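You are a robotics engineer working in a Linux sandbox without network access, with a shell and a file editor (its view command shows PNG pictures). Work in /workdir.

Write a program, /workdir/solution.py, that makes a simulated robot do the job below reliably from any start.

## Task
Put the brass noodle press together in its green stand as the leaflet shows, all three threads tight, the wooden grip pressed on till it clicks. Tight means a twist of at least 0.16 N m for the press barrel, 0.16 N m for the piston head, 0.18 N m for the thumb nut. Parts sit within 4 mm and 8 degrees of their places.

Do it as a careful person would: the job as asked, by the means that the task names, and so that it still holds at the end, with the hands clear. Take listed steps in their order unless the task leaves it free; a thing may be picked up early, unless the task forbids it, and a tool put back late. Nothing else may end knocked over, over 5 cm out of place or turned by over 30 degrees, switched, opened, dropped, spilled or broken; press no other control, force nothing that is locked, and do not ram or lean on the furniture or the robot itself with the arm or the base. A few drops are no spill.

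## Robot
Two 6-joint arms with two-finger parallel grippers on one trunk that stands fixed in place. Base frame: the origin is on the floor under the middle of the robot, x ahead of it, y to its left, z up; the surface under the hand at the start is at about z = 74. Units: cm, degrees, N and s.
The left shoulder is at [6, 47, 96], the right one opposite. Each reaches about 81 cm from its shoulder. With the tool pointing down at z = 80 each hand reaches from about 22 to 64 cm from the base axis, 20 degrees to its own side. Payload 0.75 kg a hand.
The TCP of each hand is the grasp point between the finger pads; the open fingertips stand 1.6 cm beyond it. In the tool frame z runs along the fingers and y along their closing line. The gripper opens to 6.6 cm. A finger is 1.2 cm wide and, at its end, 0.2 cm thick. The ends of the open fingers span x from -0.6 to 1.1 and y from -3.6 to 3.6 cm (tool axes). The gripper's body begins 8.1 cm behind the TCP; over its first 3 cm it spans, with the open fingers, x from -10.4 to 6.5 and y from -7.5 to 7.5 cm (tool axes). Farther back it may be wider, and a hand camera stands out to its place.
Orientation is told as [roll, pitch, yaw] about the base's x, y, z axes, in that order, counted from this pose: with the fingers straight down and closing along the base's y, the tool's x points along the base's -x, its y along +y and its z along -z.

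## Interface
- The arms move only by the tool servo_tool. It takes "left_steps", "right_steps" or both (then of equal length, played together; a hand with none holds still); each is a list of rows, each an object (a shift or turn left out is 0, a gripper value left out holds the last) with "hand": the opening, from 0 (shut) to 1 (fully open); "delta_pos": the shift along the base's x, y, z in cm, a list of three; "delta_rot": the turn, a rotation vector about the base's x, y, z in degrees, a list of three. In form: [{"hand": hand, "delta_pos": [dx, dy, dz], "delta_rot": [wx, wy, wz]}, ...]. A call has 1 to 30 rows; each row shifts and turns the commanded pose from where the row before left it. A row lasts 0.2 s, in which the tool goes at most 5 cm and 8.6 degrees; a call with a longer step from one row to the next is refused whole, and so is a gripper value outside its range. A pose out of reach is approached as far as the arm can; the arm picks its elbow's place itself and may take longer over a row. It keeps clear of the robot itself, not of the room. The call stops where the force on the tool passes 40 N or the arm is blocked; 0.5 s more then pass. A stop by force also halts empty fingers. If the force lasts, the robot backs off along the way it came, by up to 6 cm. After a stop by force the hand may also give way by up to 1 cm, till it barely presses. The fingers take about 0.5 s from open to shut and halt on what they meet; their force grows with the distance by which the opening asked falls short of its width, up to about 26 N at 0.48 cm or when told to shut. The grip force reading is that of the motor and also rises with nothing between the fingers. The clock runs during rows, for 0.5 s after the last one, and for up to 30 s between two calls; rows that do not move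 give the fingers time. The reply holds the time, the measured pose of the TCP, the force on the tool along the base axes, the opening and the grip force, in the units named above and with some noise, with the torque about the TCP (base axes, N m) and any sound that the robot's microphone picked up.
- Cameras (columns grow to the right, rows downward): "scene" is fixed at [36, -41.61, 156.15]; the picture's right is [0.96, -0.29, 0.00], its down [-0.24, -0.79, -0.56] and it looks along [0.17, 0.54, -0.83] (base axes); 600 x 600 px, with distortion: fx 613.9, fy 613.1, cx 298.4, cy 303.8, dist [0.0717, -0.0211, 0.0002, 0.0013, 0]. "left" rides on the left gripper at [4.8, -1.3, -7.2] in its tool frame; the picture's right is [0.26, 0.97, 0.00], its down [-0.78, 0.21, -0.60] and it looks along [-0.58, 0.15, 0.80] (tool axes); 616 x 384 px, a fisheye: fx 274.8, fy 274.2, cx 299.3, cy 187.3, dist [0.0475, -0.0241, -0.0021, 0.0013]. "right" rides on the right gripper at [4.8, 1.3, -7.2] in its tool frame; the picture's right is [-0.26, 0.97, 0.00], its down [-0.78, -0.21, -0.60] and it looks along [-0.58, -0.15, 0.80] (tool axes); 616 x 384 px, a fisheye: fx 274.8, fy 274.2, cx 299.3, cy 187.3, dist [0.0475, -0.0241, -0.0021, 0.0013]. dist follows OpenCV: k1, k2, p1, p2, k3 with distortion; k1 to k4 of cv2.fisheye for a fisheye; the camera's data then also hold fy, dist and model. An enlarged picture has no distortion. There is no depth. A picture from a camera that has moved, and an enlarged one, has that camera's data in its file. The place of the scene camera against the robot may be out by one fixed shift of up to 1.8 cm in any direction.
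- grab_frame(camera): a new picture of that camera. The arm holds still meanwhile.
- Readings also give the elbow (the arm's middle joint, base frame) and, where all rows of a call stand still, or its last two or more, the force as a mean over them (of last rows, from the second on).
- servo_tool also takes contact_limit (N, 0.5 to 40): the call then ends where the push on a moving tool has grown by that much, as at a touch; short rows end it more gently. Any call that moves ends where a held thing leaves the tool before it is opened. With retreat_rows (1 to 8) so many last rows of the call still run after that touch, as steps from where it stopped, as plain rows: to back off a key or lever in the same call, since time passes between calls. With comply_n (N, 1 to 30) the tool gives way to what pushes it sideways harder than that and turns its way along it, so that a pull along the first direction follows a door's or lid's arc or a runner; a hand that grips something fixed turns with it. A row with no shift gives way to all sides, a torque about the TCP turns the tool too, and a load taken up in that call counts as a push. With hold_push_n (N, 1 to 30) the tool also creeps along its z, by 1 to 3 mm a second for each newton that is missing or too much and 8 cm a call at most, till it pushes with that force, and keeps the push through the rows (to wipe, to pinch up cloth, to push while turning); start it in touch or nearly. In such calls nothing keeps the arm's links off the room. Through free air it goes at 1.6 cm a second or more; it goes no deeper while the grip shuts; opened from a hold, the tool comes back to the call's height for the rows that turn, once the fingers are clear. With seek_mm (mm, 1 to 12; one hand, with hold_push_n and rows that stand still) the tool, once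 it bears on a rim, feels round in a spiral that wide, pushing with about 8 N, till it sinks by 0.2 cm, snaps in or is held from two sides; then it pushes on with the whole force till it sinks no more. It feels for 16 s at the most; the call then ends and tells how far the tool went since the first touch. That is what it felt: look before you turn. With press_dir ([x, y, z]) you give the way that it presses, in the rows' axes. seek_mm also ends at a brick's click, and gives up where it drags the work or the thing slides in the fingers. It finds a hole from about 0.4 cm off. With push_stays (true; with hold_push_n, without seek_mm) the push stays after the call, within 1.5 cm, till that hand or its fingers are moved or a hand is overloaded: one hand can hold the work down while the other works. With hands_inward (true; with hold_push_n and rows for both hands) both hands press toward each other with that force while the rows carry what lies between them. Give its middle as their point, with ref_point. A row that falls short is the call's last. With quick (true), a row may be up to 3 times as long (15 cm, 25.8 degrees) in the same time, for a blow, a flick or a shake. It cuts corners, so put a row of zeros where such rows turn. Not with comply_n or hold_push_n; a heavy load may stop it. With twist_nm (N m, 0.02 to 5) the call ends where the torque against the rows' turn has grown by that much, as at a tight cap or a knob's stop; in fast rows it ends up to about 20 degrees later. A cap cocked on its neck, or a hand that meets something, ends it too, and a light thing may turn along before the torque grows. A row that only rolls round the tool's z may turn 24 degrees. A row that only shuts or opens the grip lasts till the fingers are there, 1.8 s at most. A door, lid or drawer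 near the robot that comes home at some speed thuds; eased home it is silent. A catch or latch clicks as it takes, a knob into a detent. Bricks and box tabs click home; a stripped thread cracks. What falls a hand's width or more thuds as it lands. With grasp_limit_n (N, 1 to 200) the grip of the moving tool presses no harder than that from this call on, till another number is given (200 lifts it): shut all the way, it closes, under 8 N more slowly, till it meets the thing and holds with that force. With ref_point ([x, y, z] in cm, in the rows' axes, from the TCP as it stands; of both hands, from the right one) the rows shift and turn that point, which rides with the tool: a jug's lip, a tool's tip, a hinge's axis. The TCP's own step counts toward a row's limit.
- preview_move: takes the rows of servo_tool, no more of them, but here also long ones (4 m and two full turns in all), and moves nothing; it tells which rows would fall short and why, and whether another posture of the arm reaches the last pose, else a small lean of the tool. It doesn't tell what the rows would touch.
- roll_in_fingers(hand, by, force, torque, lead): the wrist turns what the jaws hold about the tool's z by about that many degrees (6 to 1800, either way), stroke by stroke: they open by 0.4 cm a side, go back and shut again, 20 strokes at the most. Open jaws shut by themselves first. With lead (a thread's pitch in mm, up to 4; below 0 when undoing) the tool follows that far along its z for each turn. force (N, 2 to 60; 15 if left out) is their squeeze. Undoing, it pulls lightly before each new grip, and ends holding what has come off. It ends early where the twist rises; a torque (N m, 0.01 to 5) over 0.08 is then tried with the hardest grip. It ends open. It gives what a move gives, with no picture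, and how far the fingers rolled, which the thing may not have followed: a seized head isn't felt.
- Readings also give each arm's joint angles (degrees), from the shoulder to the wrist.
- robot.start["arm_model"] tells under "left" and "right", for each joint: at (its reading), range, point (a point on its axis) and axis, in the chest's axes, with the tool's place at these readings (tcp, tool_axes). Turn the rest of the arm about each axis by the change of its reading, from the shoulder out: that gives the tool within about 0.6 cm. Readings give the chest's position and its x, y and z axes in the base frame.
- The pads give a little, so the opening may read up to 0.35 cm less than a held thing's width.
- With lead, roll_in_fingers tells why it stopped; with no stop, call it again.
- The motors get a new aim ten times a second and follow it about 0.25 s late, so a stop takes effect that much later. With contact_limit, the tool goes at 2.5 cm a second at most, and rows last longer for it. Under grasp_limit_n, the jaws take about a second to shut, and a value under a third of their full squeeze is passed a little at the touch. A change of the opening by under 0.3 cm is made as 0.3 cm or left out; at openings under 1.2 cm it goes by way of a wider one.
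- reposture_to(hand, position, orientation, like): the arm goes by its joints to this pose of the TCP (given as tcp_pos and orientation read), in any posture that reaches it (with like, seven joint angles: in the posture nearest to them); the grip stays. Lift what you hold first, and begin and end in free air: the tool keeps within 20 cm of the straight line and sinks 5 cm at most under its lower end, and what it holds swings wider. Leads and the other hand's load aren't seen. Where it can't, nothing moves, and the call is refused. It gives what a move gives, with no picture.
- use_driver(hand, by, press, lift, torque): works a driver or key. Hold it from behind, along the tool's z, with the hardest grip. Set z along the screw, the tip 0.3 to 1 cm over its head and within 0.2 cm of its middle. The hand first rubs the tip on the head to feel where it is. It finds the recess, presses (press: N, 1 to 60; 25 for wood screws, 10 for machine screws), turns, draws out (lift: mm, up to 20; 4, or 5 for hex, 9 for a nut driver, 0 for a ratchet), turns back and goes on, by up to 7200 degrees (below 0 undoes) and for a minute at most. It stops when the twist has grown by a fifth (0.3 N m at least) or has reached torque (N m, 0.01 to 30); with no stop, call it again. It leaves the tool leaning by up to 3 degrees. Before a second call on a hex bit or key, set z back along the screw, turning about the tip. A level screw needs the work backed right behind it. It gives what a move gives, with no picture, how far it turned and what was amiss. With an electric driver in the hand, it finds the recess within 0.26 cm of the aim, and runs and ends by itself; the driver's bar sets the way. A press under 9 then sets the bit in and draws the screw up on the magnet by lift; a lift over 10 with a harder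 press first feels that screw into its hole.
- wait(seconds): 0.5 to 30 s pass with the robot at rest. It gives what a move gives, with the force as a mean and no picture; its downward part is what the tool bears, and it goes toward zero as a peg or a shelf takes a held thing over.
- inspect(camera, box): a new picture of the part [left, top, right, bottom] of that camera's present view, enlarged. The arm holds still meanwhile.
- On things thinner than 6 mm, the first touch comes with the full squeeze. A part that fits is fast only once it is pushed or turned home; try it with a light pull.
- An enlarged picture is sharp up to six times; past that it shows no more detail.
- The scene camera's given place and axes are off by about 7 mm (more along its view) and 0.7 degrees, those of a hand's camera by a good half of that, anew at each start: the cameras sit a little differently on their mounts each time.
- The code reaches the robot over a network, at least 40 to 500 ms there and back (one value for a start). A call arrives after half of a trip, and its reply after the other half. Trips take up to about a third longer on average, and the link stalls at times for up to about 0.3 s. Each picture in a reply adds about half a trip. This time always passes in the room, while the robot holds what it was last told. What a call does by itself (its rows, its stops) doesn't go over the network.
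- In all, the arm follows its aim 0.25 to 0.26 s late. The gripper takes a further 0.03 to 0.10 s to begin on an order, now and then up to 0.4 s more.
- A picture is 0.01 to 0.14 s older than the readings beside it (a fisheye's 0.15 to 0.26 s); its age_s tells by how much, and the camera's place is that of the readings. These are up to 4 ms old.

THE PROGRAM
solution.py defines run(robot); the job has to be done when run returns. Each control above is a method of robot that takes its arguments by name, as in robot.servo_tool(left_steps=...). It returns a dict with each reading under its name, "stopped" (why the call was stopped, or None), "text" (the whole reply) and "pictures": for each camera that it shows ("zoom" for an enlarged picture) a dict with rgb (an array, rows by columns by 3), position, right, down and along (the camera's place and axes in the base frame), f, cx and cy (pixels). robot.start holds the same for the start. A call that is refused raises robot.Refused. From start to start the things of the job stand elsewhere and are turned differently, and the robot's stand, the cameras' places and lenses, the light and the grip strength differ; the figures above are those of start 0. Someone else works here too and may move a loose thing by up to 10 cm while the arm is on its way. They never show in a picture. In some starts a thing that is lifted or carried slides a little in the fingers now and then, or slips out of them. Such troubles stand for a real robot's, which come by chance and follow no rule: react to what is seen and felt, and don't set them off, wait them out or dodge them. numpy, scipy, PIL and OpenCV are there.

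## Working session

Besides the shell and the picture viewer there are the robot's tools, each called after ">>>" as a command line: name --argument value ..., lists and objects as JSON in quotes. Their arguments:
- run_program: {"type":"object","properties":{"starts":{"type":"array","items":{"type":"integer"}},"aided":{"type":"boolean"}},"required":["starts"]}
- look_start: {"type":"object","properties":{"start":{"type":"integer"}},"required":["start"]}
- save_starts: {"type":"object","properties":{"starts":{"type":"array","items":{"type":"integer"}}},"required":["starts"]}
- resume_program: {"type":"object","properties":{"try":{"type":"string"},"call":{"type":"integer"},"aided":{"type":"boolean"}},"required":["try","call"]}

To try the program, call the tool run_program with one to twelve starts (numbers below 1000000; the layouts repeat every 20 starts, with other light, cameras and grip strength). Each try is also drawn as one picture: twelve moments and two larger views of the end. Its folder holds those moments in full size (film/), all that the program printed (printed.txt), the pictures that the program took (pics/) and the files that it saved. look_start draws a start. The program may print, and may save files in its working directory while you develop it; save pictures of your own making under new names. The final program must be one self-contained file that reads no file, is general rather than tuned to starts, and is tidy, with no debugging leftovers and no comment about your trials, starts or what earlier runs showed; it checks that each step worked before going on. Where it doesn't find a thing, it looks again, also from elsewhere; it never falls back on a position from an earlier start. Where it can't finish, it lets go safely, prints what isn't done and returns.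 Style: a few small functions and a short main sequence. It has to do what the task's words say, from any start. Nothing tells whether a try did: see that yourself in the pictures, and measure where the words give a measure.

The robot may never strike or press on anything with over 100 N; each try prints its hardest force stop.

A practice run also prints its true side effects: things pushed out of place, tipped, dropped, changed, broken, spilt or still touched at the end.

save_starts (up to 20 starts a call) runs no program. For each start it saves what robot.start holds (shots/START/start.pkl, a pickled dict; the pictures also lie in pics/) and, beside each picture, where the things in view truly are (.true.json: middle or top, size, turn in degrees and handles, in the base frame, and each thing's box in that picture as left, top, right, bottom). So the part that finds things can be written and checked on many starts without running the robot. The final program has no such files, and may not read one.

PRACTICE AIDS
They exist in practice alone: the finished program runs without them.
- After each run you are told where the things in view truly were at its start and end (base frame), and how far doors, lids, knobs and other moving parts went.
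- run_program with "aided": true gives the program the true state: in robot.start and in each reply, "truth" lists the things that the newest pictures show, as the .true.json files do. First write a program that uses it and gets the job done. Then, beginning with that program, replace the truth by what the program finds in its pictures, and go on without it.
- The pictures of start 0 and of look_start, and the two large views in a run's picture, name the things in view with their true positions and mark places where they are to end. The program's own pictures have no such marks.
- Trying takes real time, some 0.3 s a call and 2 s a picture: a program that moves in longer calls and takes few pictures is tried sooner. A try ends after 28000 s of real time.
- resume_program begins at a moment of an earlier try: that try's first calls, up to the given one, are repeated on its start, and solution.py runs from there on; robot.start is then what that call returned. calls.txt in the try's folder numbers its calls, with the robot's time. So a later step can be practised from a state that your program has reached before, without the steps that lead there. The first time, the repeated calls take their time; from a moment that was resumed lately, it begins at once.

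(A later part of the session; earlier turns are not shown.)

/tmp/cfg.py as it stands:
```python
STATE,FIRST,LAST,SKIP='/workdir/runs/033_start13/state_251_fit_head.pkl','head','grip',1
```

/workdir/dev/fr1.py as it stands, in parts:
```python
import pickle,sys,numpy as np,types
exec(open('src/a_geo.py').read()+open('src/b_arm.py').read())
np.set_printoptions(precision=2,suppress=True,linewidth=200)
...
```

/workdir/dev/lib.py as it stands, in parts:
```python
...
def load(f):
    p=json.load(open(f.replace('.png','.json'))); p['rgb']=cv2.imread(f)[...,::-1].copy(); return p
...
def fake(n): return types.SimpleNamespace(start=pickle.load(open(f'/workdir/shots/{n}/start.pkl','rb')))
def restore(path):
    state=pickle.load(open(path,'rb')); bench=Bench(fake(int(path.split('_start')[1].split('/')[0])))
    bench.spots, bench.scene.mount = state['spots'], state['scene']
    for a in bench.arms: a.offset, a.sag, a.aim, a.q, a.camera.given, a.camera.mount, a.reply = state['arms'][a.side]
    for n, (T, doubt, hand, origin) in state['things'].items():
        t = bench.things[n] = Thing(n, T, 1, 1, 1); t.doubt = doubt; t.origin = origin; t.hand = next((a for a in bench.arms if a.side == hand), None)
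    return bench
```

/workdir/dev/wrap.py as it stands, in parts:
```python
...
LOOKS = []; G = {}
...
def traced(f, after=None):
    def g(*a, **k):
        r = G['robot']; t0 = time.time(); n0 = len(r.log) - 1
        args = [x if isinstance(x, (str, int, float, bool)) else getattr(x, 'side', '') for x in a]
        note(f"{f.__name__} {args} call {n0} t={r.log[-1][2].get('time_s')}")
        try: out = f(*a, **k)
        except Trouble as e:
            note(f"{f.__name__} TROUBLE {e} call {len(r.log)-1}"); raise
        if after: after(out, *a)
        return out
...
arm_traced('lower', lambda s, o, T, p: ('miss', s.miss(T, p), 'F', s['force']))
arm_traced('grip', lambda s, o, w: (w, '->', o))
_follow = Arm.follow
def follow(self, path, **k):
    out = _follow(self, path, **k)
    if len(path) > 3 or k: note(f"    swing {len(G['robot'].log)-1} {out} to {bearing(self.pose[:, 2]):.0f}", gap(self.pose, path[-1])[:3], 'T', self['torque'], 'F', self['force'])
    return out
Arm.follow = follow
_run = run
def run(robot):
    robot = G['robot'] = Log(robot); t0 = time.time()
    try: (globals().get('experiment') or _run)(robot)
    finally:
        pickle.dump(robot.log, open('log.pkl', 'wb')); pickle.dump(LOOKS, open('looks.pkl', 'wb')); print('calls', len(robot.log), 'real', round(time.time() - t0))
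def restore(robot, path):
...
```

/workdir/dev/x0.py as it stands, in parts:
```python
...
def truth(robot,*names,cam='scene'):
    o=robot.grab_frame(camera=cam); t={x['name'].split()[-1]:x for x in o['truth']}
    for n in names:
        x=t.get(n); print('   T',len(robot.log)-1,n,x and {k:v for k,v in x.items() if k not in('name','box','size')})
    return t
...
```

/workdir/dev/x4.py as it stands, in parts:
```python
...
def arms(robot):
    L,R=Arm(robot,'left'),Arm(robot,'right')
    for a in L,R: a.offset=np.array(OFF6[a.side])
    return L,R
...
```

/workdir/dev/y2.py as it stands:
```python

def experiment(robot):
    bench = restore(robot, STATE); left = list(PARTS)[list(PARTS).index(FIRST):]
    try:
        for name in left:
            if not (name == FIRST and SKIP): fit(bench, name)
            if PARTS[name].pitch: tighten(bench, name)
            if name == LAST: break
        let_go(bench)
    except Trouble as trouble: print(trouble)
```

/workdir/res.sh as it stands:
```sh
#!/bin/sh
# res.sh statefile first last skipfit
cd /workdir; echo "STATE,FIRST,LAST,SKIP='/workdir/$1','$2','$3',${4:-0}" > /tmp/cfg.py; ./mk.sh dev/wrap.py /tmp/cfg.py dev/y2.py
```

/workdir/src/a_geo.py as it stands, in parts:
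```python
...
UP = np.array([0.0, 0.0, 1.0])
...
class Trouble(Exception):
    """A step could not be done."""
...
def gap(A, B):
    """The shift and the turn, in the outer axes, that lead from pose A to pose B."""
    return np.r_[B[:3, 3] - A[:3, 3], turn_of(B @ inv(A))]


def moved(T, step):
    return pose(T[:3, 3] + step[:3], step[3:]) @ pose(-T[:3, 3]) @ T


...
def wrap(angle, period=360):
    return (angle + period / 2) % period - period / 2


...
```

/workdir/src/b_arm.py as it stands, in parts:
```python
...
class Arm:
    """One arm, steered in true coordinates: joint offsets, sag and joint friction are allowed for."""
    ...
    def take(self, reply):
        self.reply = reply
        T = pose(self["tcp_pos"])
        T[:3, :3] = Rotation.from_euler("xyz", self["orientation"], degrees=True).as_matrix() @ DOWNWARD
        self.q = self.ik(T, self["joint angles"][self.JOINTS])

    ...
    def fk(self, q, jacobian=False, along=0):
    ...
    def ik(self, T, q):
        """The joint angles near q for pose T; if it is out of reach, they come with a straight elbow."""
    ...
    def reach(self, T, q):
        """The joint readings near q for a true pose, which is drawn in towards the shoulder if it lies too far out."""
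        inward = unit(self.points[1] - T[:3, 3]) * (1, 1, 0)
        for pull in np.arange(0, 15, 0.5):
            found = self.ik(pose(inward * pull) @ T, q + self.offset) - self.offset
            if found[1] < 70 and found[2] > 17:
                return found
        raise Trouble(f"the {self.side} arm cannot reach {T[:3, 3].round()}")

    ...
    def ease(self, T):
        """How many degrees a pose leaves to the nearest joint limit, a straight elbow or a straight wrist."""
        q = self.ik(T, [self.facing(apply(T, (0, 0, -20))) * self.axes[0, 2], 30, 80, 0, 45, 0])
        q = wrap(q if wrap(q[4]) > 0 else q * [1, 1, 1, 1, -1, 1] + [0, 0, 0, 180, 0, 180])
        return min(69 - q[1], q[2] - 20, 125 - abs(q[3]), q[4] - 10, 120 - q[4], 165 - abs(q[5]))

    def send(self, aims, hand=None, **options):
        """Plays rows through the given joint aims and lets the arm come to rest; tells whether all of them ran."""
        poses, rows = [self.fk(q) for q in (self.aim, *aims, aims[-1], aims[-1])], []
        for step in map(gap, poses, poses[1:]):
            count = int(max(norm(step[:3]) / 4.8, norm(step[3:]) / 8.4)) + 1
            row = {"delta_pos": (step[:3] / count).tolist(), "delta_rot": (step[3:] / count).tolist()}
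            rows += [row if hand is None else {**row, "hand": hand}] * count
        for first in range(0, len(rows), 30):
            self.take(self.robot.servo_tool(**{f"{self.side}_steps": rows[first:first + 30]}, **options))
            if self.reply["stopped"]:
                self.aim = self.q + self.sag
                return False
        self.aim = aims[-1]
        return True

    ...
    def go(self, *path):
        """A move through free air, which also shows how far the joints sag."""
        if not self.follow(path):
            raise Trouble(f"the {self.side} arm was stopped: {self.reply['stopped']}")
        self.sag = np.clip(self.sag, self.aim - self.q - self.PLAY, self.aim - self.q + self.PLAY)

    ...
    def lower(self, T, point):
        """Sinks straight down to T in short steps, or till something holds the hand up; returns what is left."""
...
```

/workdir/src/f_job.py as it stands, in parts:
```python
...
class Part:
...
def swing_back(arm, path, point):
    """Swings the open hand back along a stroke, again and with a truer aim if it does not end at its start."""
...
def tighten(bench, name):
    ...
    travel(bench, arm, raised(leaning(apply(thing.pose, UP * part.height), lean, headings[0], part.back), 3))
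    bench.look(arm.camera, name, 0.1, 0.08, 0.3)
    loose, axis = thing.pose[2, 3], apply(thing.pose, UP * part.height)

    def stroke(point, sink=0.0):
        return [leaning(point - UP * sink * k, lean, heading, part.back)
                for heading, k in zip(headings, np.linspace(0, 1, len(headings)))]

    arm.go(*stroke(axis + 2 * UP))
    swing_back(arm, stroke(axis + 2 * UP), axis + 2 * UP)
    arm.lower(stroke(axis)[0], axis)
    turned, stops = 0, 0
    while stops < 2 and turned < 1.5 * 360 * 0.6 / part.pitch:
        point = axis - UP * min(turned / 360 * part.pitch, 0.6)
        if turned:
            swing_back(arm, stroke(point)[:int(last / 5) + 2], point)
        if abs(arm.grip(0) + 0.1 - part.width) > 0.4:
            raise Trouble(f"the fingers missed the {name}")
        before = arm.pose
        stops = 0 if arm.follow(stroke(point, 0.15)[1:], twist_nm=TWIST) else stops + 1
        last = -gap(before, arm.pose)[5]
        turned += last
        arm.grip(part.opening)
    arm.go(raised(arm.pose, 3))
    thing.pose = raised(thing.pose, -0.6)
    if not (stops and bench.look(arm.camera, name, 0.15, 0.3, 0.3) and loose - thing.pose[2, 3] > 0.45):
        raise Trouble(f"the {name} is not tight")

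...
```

View /workdir/runs/034_start13/film.png

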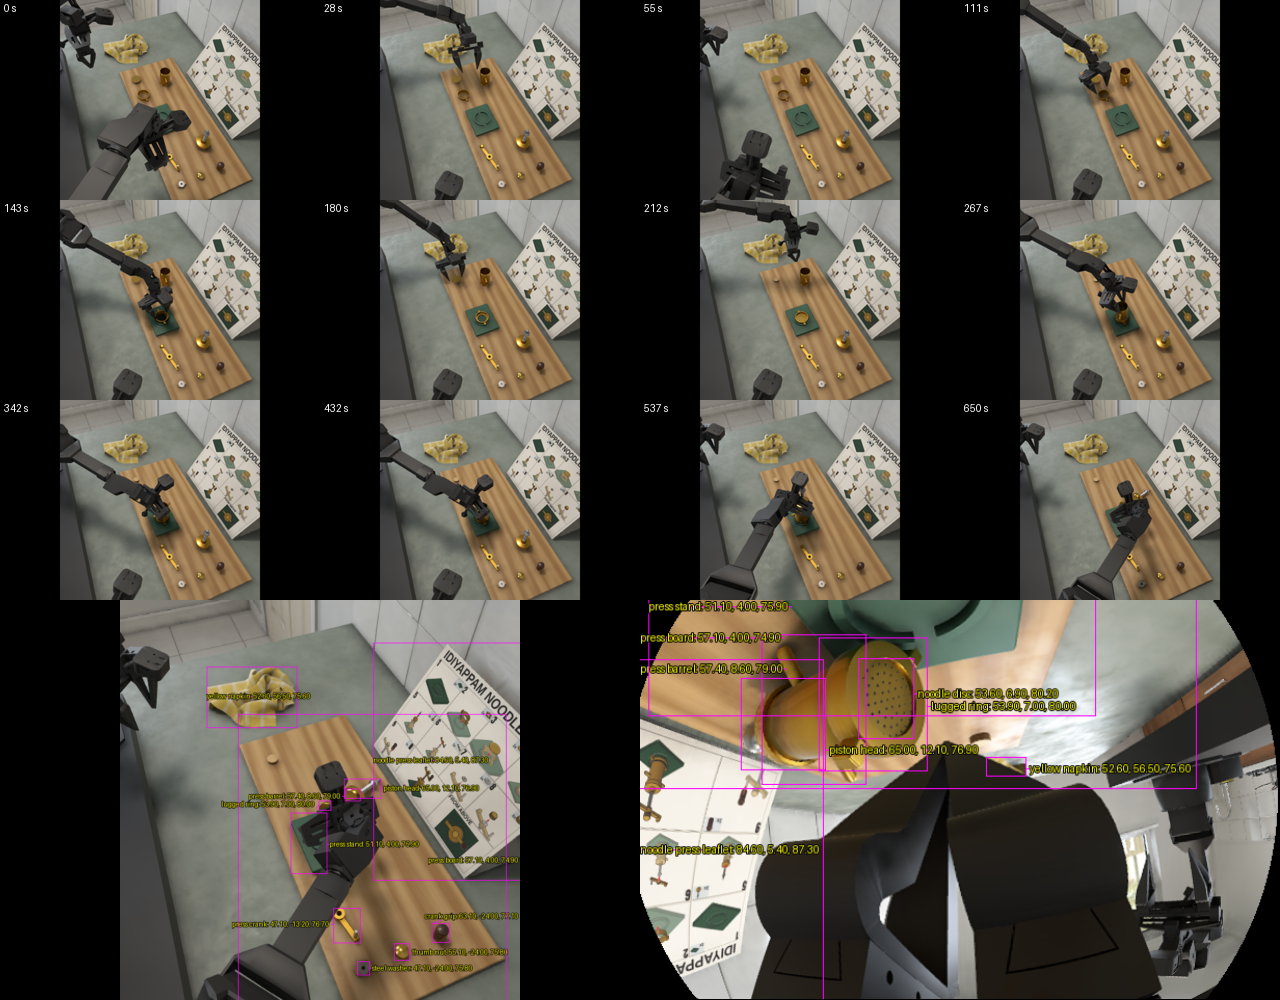

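```bash
cd /workdir; cat > dev/jl.py <<'E'
exec(open('/workdir/dev/lib.py').read())
run=glob.glob('/workdir/runs/'+sys.argv[1]+'*')[0]; side=sys.argv[2]; a,b=int(sys.argv[3]),int(sys.argv[4])
L=pickle.load(open(run+'/log.pkl','rb'))
if len(sys.argv)>5: arm=restore(sys.argv[5]).arms[side=='right']; print('sag',arm.sag,'off',arm.offset)
else: arm=Arm(fake(int(run.split('_start')[1])%20),side)
aim=arm.aim; C=arm.fk(aim)
for i,(n,k,o) in enumerate(L):
    if n!='servo_tool': continue
    rows=k.get(side+'_steps')
    if not rows: continue
    lo=99
    for row in rows:
        C=moved(C,np.r_[row['delta_pos'],row['delta_rot']]); aim=arm.ik(C,aim); lo=min(lo,aim[2])
    arm.take(o)
    if o['stopped']: C=arm.fk(arm.q); aim=arm.q
    if a<=i<=b: print(i,len(rows),round(lo),'q',arm.q,'aim-q',aim-arm.q,'gap',gap(arm.fk(arm.q),C),'F',arm['force'],o['stopped'] or '')
E
python3 dev/jl.py 034 right 0 40 runs/033_start13/state_251_fit_head.pkl; python3 - <<'E'
import pickle
L=pickle.load(open('/workdir/runs/034_start13/log.pkl','rb')); print(L[2][2]['text'])
for i,(n,k,o) in enumerate(L):
    if o.get('truth'): print(i,[(x['name'].split()[-1],x['centre'],x['yaw'],x['tilt']) for x in o['truth'] if x['name'].split()[-1] in('head',)])
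E
```

```text
sag [ 0.17 -0.76 -1.01 -1.22  0.84  1.06] off [-0.92  0.04  0.24 -0.66 -0.34 -2.91]
1 3 57 q [ 51.46  48.38  58.47 -20.42  34.14  32.01] aim-q [ 0.11 -1.38 -1.49 -1.04  0.9   0.86] gap [ 0.46  0.33  2.62  1.4  -1.79 -0.55] F [ 1.7  3.3 -4.4] 
2 21 20 q [ 38.27  59.77  15.36  36.01  77.06 -47.86] aim-q [  0.16   0.06  20.49   6.02 -15.15 -17.29] gap [  0.09   0.75 -10.58   0.54  -1.29   3.27] F [-8.3 -6.3  0.4] 
4 25 47 q [ 59.04  48.12  58.85 -33.47  56.37  51.02] aim-q [ -0.22  12.26  -2.14  -3.15 -10.83   4.92] gap [  0.36   1.43 -10.9    1.39   0.47   2.65] F [ -8.3 -15.7   0.5] 
5 24 35 q [ 39.27  56.19  46.71  37.39  52.07 -55.  ] aim-q [ -1.36  16.25 -11.36   3.43  -2.8   -7.57] gap [  1.93  -0.09 -10.78   0.15  -1.13   1.68] F [-18.1 -11.4   2.8] 
6 7 37 q [ 41.51  51.18  55.1   29.79  37.54 -41.52] aim-q [ -0.16  11.43  -3.51   9.99  -6.7  -13.44] gap [ 0.56  0.92 -9.18  1.03 -1.55  2.49] F [16.4 13.7 -3.9] 
7 7 30 q [ 38.21  58.74  41.62  41.57  56.39 -62.61] aim-q [ -0.99  16.09 -11.8    3.03  -2.31  -7.28] gap [  1.52   0.11 -10.44   0.52  -1.48   1.99] F [-15.4  -9.1   0.5] 
8 6 36 q [ 41.39  52.29  52.44  32.28  39.42 -45.49] aim-q [ -0.09  11.19  -3.33   8.76  -6.36 -12.22] gap [ 0.51  0.82 -9.19  0.7  -1.41  2.18] F [16.9 13.2 -3.8] 
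9 7 27 q [ 37.77  59.67  39.16  43.31  58.64 -65.58] aim-q [ -0.59  16.02 -11.82   2.55  -2.33  -7.06] gap [  1.21   0.33 -10.44   0.41  -1.74   2.2 ] F [-17.9 -11.    0.6] 
10 6 35 q [ 41.9   52.57  51.88  32.91  39.94 -46.67] aim-q [ -0.38  11.21  -3.78   8.36  -6.   -12.  ] gap [ 0.82  0.64 -9.    0.72 -1.6   2.06] F [16.4 14.  -4.8] 
11 7 26 q [ 37.69  59.49  38.98  43.64  58.86 -66.95] aim-q [ -0.3   16.51 -12.63   2.44  -1.68  -6.66] gap [  0.88   0.6  -10.55   0.35  -1.37   2.67] F [-18.8 -13.4   2. ] 
12 6 34 q [ 42.24  53.1   50.75  32.62  40.95 -46.34] aim-q [ -0.46  11.1   -3.53   8.66  -6.27 -12.48] gap [ 0.86  0.63 -8.96  1.02 -1.8   2.16] F [16.4 15.8 -3.2] 
13 7 25 q [ 37.53  59.65  38.58  43.84  59.44 -67.37] aim-q [  0.12  16.75 -13.13   2.26  -1.51  -6.38] gap [  0.53   0.95 -10.56   0.35  -1.36   3.05] F [-18.9 -13.8   1.4] 
14 6 33 q [ 42.23  53.17  50.38  32.75  40.99 -46.63] aim-q [ -0.08  11.34  -3.82   8.44  -5.91 -12.08] gap [ 0.47  0.93 -9.13  0.87 -1.44  2.53] F [16.8 14.3 -3.8] 
15 7 25 q [ 38.06  60.1   37.46  43.6   60.26 -66.96] aim-q [ -0.05  16.62 -12.66   2.4   -1.94  -6.68] gap [  0.66   0.79 -10.65   0.47  -1.49   2.79] F [-19.7 -13.5   1.5] 
16 4 24 q [ 38.04  60.2   37.74  44.16  59.37 -68.13] aim-q [ -0.03  17.68 -13.95   1.91  -1.16  -5.64] gap [  0.5    0.67 -11.24  -0.13  -0.74   2.69] F [2.9 3.5 4.7] 
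17 4 23 q [ 38.02  60.97  38.07  44.54  58.94 -68.79] aim-q [ -0.01  18.2  -15.52   1.54  -0.75  -5.02] gap [  0.55   0.71 -10.94   0.07  -1.08   2.62] F [-7.6 -5.4  3. ] 
18 4 22 q [ 38.    61.13  38.5   44.85  58.37 -69.4 ] aim-q [  0.05  18.68 -16.14   1.43  -0.53  -4.77] gap [  0.44   0.71 -11.16  -0.03  -0.94   2.67] F [0.  1.1 3.5] 
19 4 23 q [ 38.04  61.26  39.53  45.23  57.52 -70.12] aim-q [  0.06  18.68 -16.73   1.3   -0.11  -4.49] gap [  0.44   0.76 -10.84   0.07  -1.01   2.8 ] F [6.3 5.7 2.2] 
20 3 23 q [ 37.95  61.38  39.49  45.68  57.54 -70.42] aim-q [  0.15  18.56 -16.69   0.85  -0.12  -4.19] gap [  0.42   0.75 -10.81  -0.23  -1.15   2.75] F [-5.9 -4.1  2.2] 
21 20 26 q [ 58.92  64.02  32.43 -40.18  63.49  66.17] aim-q [-0.15 14.3  -6.55 -0.94 -7.07  2.7 ] gap [ -0.07   0.7  -11.83  -0.27   1.23   2.57] F [ 0.  -2.3  5.3] 
22 3 26 q [ 58.94  64.48  32.54 -40.15  64.11  66.32] aim-q [-0.17 13.85 -6.65 -0.97 -7.69  2.55] gap [  0.07   0.98 -11.18   0.54   0.73   3.04] F [1.2 0.5 3.4] 
23 22 24 q [ 38.    59.99  41.93  45.21  56.89 -70.58] aim-q [  0.05  18.13 -15.84   1.63  -0.58  -5.32] gap [  0.64   0.89 -10.62   0.28  -1.43   2.95] F [-17.7 -12.1   2.8] 
24 6 32 q [ 42.2   54.58  52.07  35.19  38.37 -49.64] aim-q [  0.05  12.62  -6.6    7.99  -4.55 -11.17] gap [ 0.45  1.12 -9.05  0.93 -1.38  2.51] F [17.  14.4 -5.1] 
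25 7 24 q [ 38.16  60.6   40.65  44.99  57.3  -70.02] aim-q [ -0.04  18.45 -16.45   1.58  -0.2   -5.12] gap [  0.6    0.8  -10.65   0.32  -1.31   3.01] F [-12.9  -8.6   3.3] 
26 3 24 q [ 38.02  60.92  40.01  45.18  57.71 -70.11] aim-q [  0.11  18.13 -15.81   1.4   -0.62  -5.03] gap [  0.5    0.82 -10.7    0.12  -1.38   2.83] F [-18.7 -13.4   1.7] 
27 20 23 q [ 58.86  65.44  30.05 -40.55  64.8   67.13] aim-q [-0.04 14.4  -7.16 -0.99 -7.11  2.97] gap [ -0.08   0.85 -11.56   0.3    0.82   2.56] F [ -7.9 -17.    3.5] 
28 3 23 q [ 58.89  66.3   29.5  -40.71  65.75  67.38] aim-q [-0.07 13.54 -6.61 -0.83 -8.06  2.72] gap [ -0.01   1.15 -10.87   1.14   0.5    3.31] F [-3.4 -8.9  1.9] 
29 21 23 q [ 38.1   60.95  40.27  44.99  57.6  -69.97] aim-q [  0.01  18.69 -17.17   1.49  -0.02  -4.8 ] gap [  0.6    0.87 -10.51   0.49  -1.39   2.99] F [-12.9 -10.3   2.6] 
30 3 23 q [ 37.97  61.09  40.04  45.27  57.9  -70.37] aim-q [  0.14  18.55 -16.94   1.2   -0.31  -4.39] gap [  0.57   0.91 -10.54   0.29  -1.39   2.68] F [-17.6 -12.2   1.4] 
31 20 22 q [ 58.94  65.84  29.41 -41.41  65.79  67.86] aim-q [-0.1  14.41 -7.37 -0.28 -7.82  2.66] gap [ -0.09   1.15 -11.53   1.09   1.08   3.14] F [4.6 6.1 4.4] 
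32 3 22 q [ 59.17  66.27  29.41 -40.7   65.97  67.87] aim-q [-0.32 13.97 -7.38 -0.99 -8.    2.65] gap [  0.32   1.03 -10.86   1.24   0.19   3.1 ] F [ -7.1 -12.1   2.9] 
33 21 22 q [ 37.68  61.23  39.71  45.36  57.8  -69.97] aim-q [  0.45  18.81 -17.46   1.02   0.07  -4.48] gap [  0.24   1.13 -10.57   0.19  -1.53   3.35] F [-18.8 -13.7   2.5] 
34 6 30 q [ 42.27  56.04  49.38  35.37  39.39 -49.1 ] aim-q [  0.25  12.41  -6.42   7.34  -4.6  -10.72] gap [ 0.22  1.15 -9.02  0.75 -1.54  2.66] F [17.9 14.8 -5.1] 
35 7 22 q [ 38.44  60.92  40.2   45.11  57.5  -70.17] aim-q [ -0.05  19.34 -18.49   0.96   0.55  -3.95] gap [  0.69   0.82 -10.57   0.26  -1.26   2.86] F [-18.7 -13.9   1.7] 
36 6 29 q [ 42.12  56.17  49.29  35.49  39.24 -48.96] aim-q [  0.22  12.69  -7.17   7.05  -4.1  -10.39] gap [ 0.27  1.2  -8.95  0.75 -1.49  2.8 ] F [17.5 14.6 -5.5] 
37 7 21 q [ 38.13  61.19  39.72  45.05  58.03 -69.87] aim-q [  0.07  19.5  -18.85   0.84   0.39  -3.78] gap [  0.66   0.92 -10.53   0.35  -1.48   2.79] F [-18.9 -12.9   1.8] 
38 3 21 q [ 38.12  61.33  39.53  45.12  58.02 -70.17] aim-q [  0.08  19.35 -18.67   0.77   0.39  -3.48] gap [  0.63   0.89 -10.5    0.25  -1.27   2.6 ] F [-15.  -11.3   2.3] 
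time_s: 557.6
left_tcp_pos: [23.65, 33.31, 97.73]
left_orientation: [-2.3, -4.9, -39.1]
left_force: [-0.3, -1.1, 1.0]
left_torque: [-0.01, 0.03, 0.05]
left_opening: 6.59
left_gripper_force: 0.1
left_joint angles: [35.5, -27.0, 0.0, 132.1, 2.8, 70.2, -4.6]
left_elbow: [-0.73, 51.79, 125.42]
right_tcp_pos: [50.94, 3.04, 99.59]
right_orientation: [5.4, -45.0, 84.5]
right_force: [-8.3, -6.3, 0.4]
right_torque: [-0.04, -0.04, -0.19]
right_opening: 6.59
right_gripper_force: 0.0
right_joint angles: [38.3, 59.9, 0.0, 15.2, 36.0, 77.1, -47.8]
right_elbow: [28.71, -29.11, 105.89]
right hand out of reach, approached as far as the arm can: row 14 (row 14: the arm is stretched; short by 0.4 cm and 3.0 degrees)
right joints allow a turn about the tool's z of: [220.0, -130.0]
chest position: [-0.01, -0.01, 96.0]
chest axes: [[1.0, 0.0, 0.0], [0.0, 1.0, 0.0], [0.0, 0.0, 1.0]]
0 [('head', [51.2, 4.0, 89.8], -61.0, 0)]
1 [('head', [51.2, 4.0, 89.8], -61.0, 0)]
2 [('head', [51.2, 4.0, 89.8], -61.0, 0)]
3 [('head', [51.2, 4.0, 89.8], -61.0, 0)]
4 [('head', [51.2, 4.0, 89.8], -61.0, 0)]
5 [('head', [51.1, 3.9, 89.8], -57.0, 0)]
6 [('head', [54.0, 4.5, 90.0], -62.0, 12)]
7 [('head', [51.2, 3.9, 89.8], -59.0, 0)]
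8 [('head', [53.7, 5.5, 90.0], -60.0, 13)]
9 [('head', [51.1, 3.9, 89.8], -59.0, 0)]
10 [('head', [52.1, 4.1, 89.9], -78.0, 4)]
11 [('head', [51.2, 3.9, 89.8], -72.0, 0)]
12 [('head', [51.4, 4.0, 89.8], -99.0, 1)]
13 [('head', [51.2, 4.0, 89.7], -98.0, 0)]
14 [('head', [51.2, 4.0, 89.7], -119.0, 0)]
15 [('head', [51.2, 4.0, 89.7], -119.0, 0)]
16 [('head', [51.2, 4.0, 89.7], -119.0, 0)]
17 [('head', [51.2, 4.0, 89.7], -119.0, 0)]
18 [('head', [51.2, 4.0, 89.7], -119.0, 0)]
19 [('head', [51.2, 4.0, 89.7], -119.0, 0)]
20 [('head', [51.2, 4.0, 89.7], -119.0, 0)]
21 [('head', [50.0, 4.5, 89.9], 154.0, 5)]
22 [('head', [51.1, 4.0, 89.7], 154.0, 0)]
23 [('head', [51.2, 4.0, 89.7], -176.0, 0)]
24 [('head', [51.2, 4.0, 89.7], 168.0, 0)]
25 [('head', [51.2, 4.0, 89.7], 168.0, 0)]
26 [('head', [51.0, 4.0, 89.7], 168.0, 0)]
27 [('head', [50.4, 4.4, 89.8], 83.0, 3)]
28 [('head', [51.1, 4.0, 89.6], 83.0, 0)]
29 [('head', [51.1, 4.1, 89.7], 117.0, 0)]
30 [('head', [51.0, 4.0, 89.7], 117.0, 0)]
31 [('head', [50.6, 4.0, 90.3], 33.0, 2)]
32 [('head', [52.7, 4.8, 89.9], 37.0, 9)]
33 [('head', [65.1, 12.0, 77.0], -118.0, 105)]
34 [('head', [65.0, 12.1, 76.9], -110.0, 104)]
35 [('head', [65.0, 12.1, 76.9], -110.0, 104)]
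36 [('head', [65.0, 12.1, 76.9], -110.0, 104)]
37 [('head', [65.0, 12.1, 76.9], -110.0, 104)]
38 [('head', [65.0, 12.1, 76.9], -110.0, 104)]
```

```bash
cd /workdir; python3 - <<'E'
p='src/b_arm.py'; s=open(p).read()
s=s.replace('''            if self.reply["stopped"]:
                self.aim = self.q + self.sag
                return False
''','''            if self.reply["stopped"] or "out of reach" in self.reply["text"]:
                self.aim = self.q + self.sag
                return False
''')
s=s.replace("found[1] < 70 and found[2] > 17","found[1] < 69 and found[2] > 23").replace("69 - q[1], q[2] - 20,","69 - q[1], q[2] - 23,")
s=s.replace('''raise Trouble(f"the {self.side} arm was stopped: {self.reply['stopped']}")''','''raise Trouble(f"the {self.side} arm was stopped: {self.reply['stopped'] or 'out of reach'}")''')
open(p,'w').write(s)
p='src/f_job.py'; s=open(p).read()
s=s.replace('''    arm.go(*stroke(axis + 2 * UP))
    swing_back(arm, stroke(axis + 2 * UP), axis + 2 * UP)
    arm.lower(stroke(axis)[0], axis)
''','''    arm.go(*stroke(axis + 3 * UP))
    swing_back(arm, stroke(axis + 3 * UP), axis + 3 * UP)
    arm.lower(stroke(axis)[0], axis)
''').replace("stroke(point, 0.15)","stroke(point, 0.35)").replace("1.5 * 360","2.5 * 360")
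open(p,'w').write(s)
p='dev/wrap.py'; s=open(p).read()
s=s.replace("""'T', self['torque'], 'F', self['force'])""","""'T', self['torque'], 'F', self['force'], tr())""")
s=s.replace("""(w, '->', o))""","""(w, '->', o, tr()))""")
s=s.replace("_follow = Arm.follow","""def tr():
    t = G['robot'].truth.get(G.get('part')); return f"TRUE {t['centre']} yaw {t['yaw']} tilt {t['tilt']}" if t else ''
_follow = Arm.follow""")
s=s.replace("        args = [x if","        if len(a) > 1 and isinstance(a[1], str): G['part'] = a[1]\n        args = [x if")
s=s.replace("_run = run\n","""_send = Arm.send
def send(self, aims, hand=None, **k):
    out = _send(self, aims, hand, **k); SENDS.append((len(G['robot'].log) - 1, self.side, self.aim, self.q, self.sag)); return out
Arm.send = send; SENDS = []
_run = run
""").replace("pickle.dump(LOOKS,","pickle.dump(SENDS, open('sends.pkl', 'wb')); pickle.dump(LOOKS,")
open(p,'w').write(s)
E
./res.sh runs/033_start13/state_251_fit_head.pkl head grip 1
```

```text
(no output)
```

>>> resume_program --try "033_start13" --call 251 --aided true

```text
start 13: the program ran to its end; ended at 1640 s after 431 calls; force stops 0; side effects: none; picture: runs/035_start13/film.png
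truly, at the start (base frame, cm): lugged ring middle [48.1, 20.0, 75.6], turned -80.0 degrees; noodle disc middle [48.1, 31.0, 76.0], turned -90.0 degrees; press crank middle [47.1, -13.2, 76.7], turned -78.0 degrees; steel washer middle [47.1, -24.0, 75.8], turned -90.0 degrees; press barrel middle [61.1, 24.0, 79.1], turned -105.0 degrees; piston head middle [62.1, -13.0, 81.3], turned -90.0 degrees; thumb nut middle [55.1, -24.0, 75.8], turned -90.0 degrees; crank grip middle [63.1, -24.0, 77.1], turned -90.0 degrees; press stand middle [51.1, 4.0, 75.9], turned -90.0 degrees; press board middle [57.1, 4.0, 74.9], turned -90.0 degrees
truly, at the end (base frame, cm): lugged ring middle [51.2, 4.0, 77.0], turned -90.0 degrees; press crank middle [51.2, 3.9, 94.7], turned -88.0 degrees; steel washer middle [51.2, 3.9, 94.5], turned -13.0 degrees; press barrel middle [51.2, 4.0, 81.0], turned -175.0 degrees; piston head middle [51.2, 4.0, 89.2], turned -63.0 degrees; thumb nut middle [51.2, 4.0, 95.5], turned -130.0 degrees; crank grip middle [51.4, -1.3, 95.9], turned -15.0 degrees; yellow napkin middle [52.6, 56.5, 75.6], its own corners [[56.6, 60.0, 74.1], [61.0, 49.7, 75.0], [53.2, 43.6, 74.1], [39.3, 67.3, 74.1]], 34% lying open; press stand middle [51.1, 4.0, 75.9], turned -90.0 degrees
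the crank is no longer under the hand; trying again
calls 432 real 1529
```

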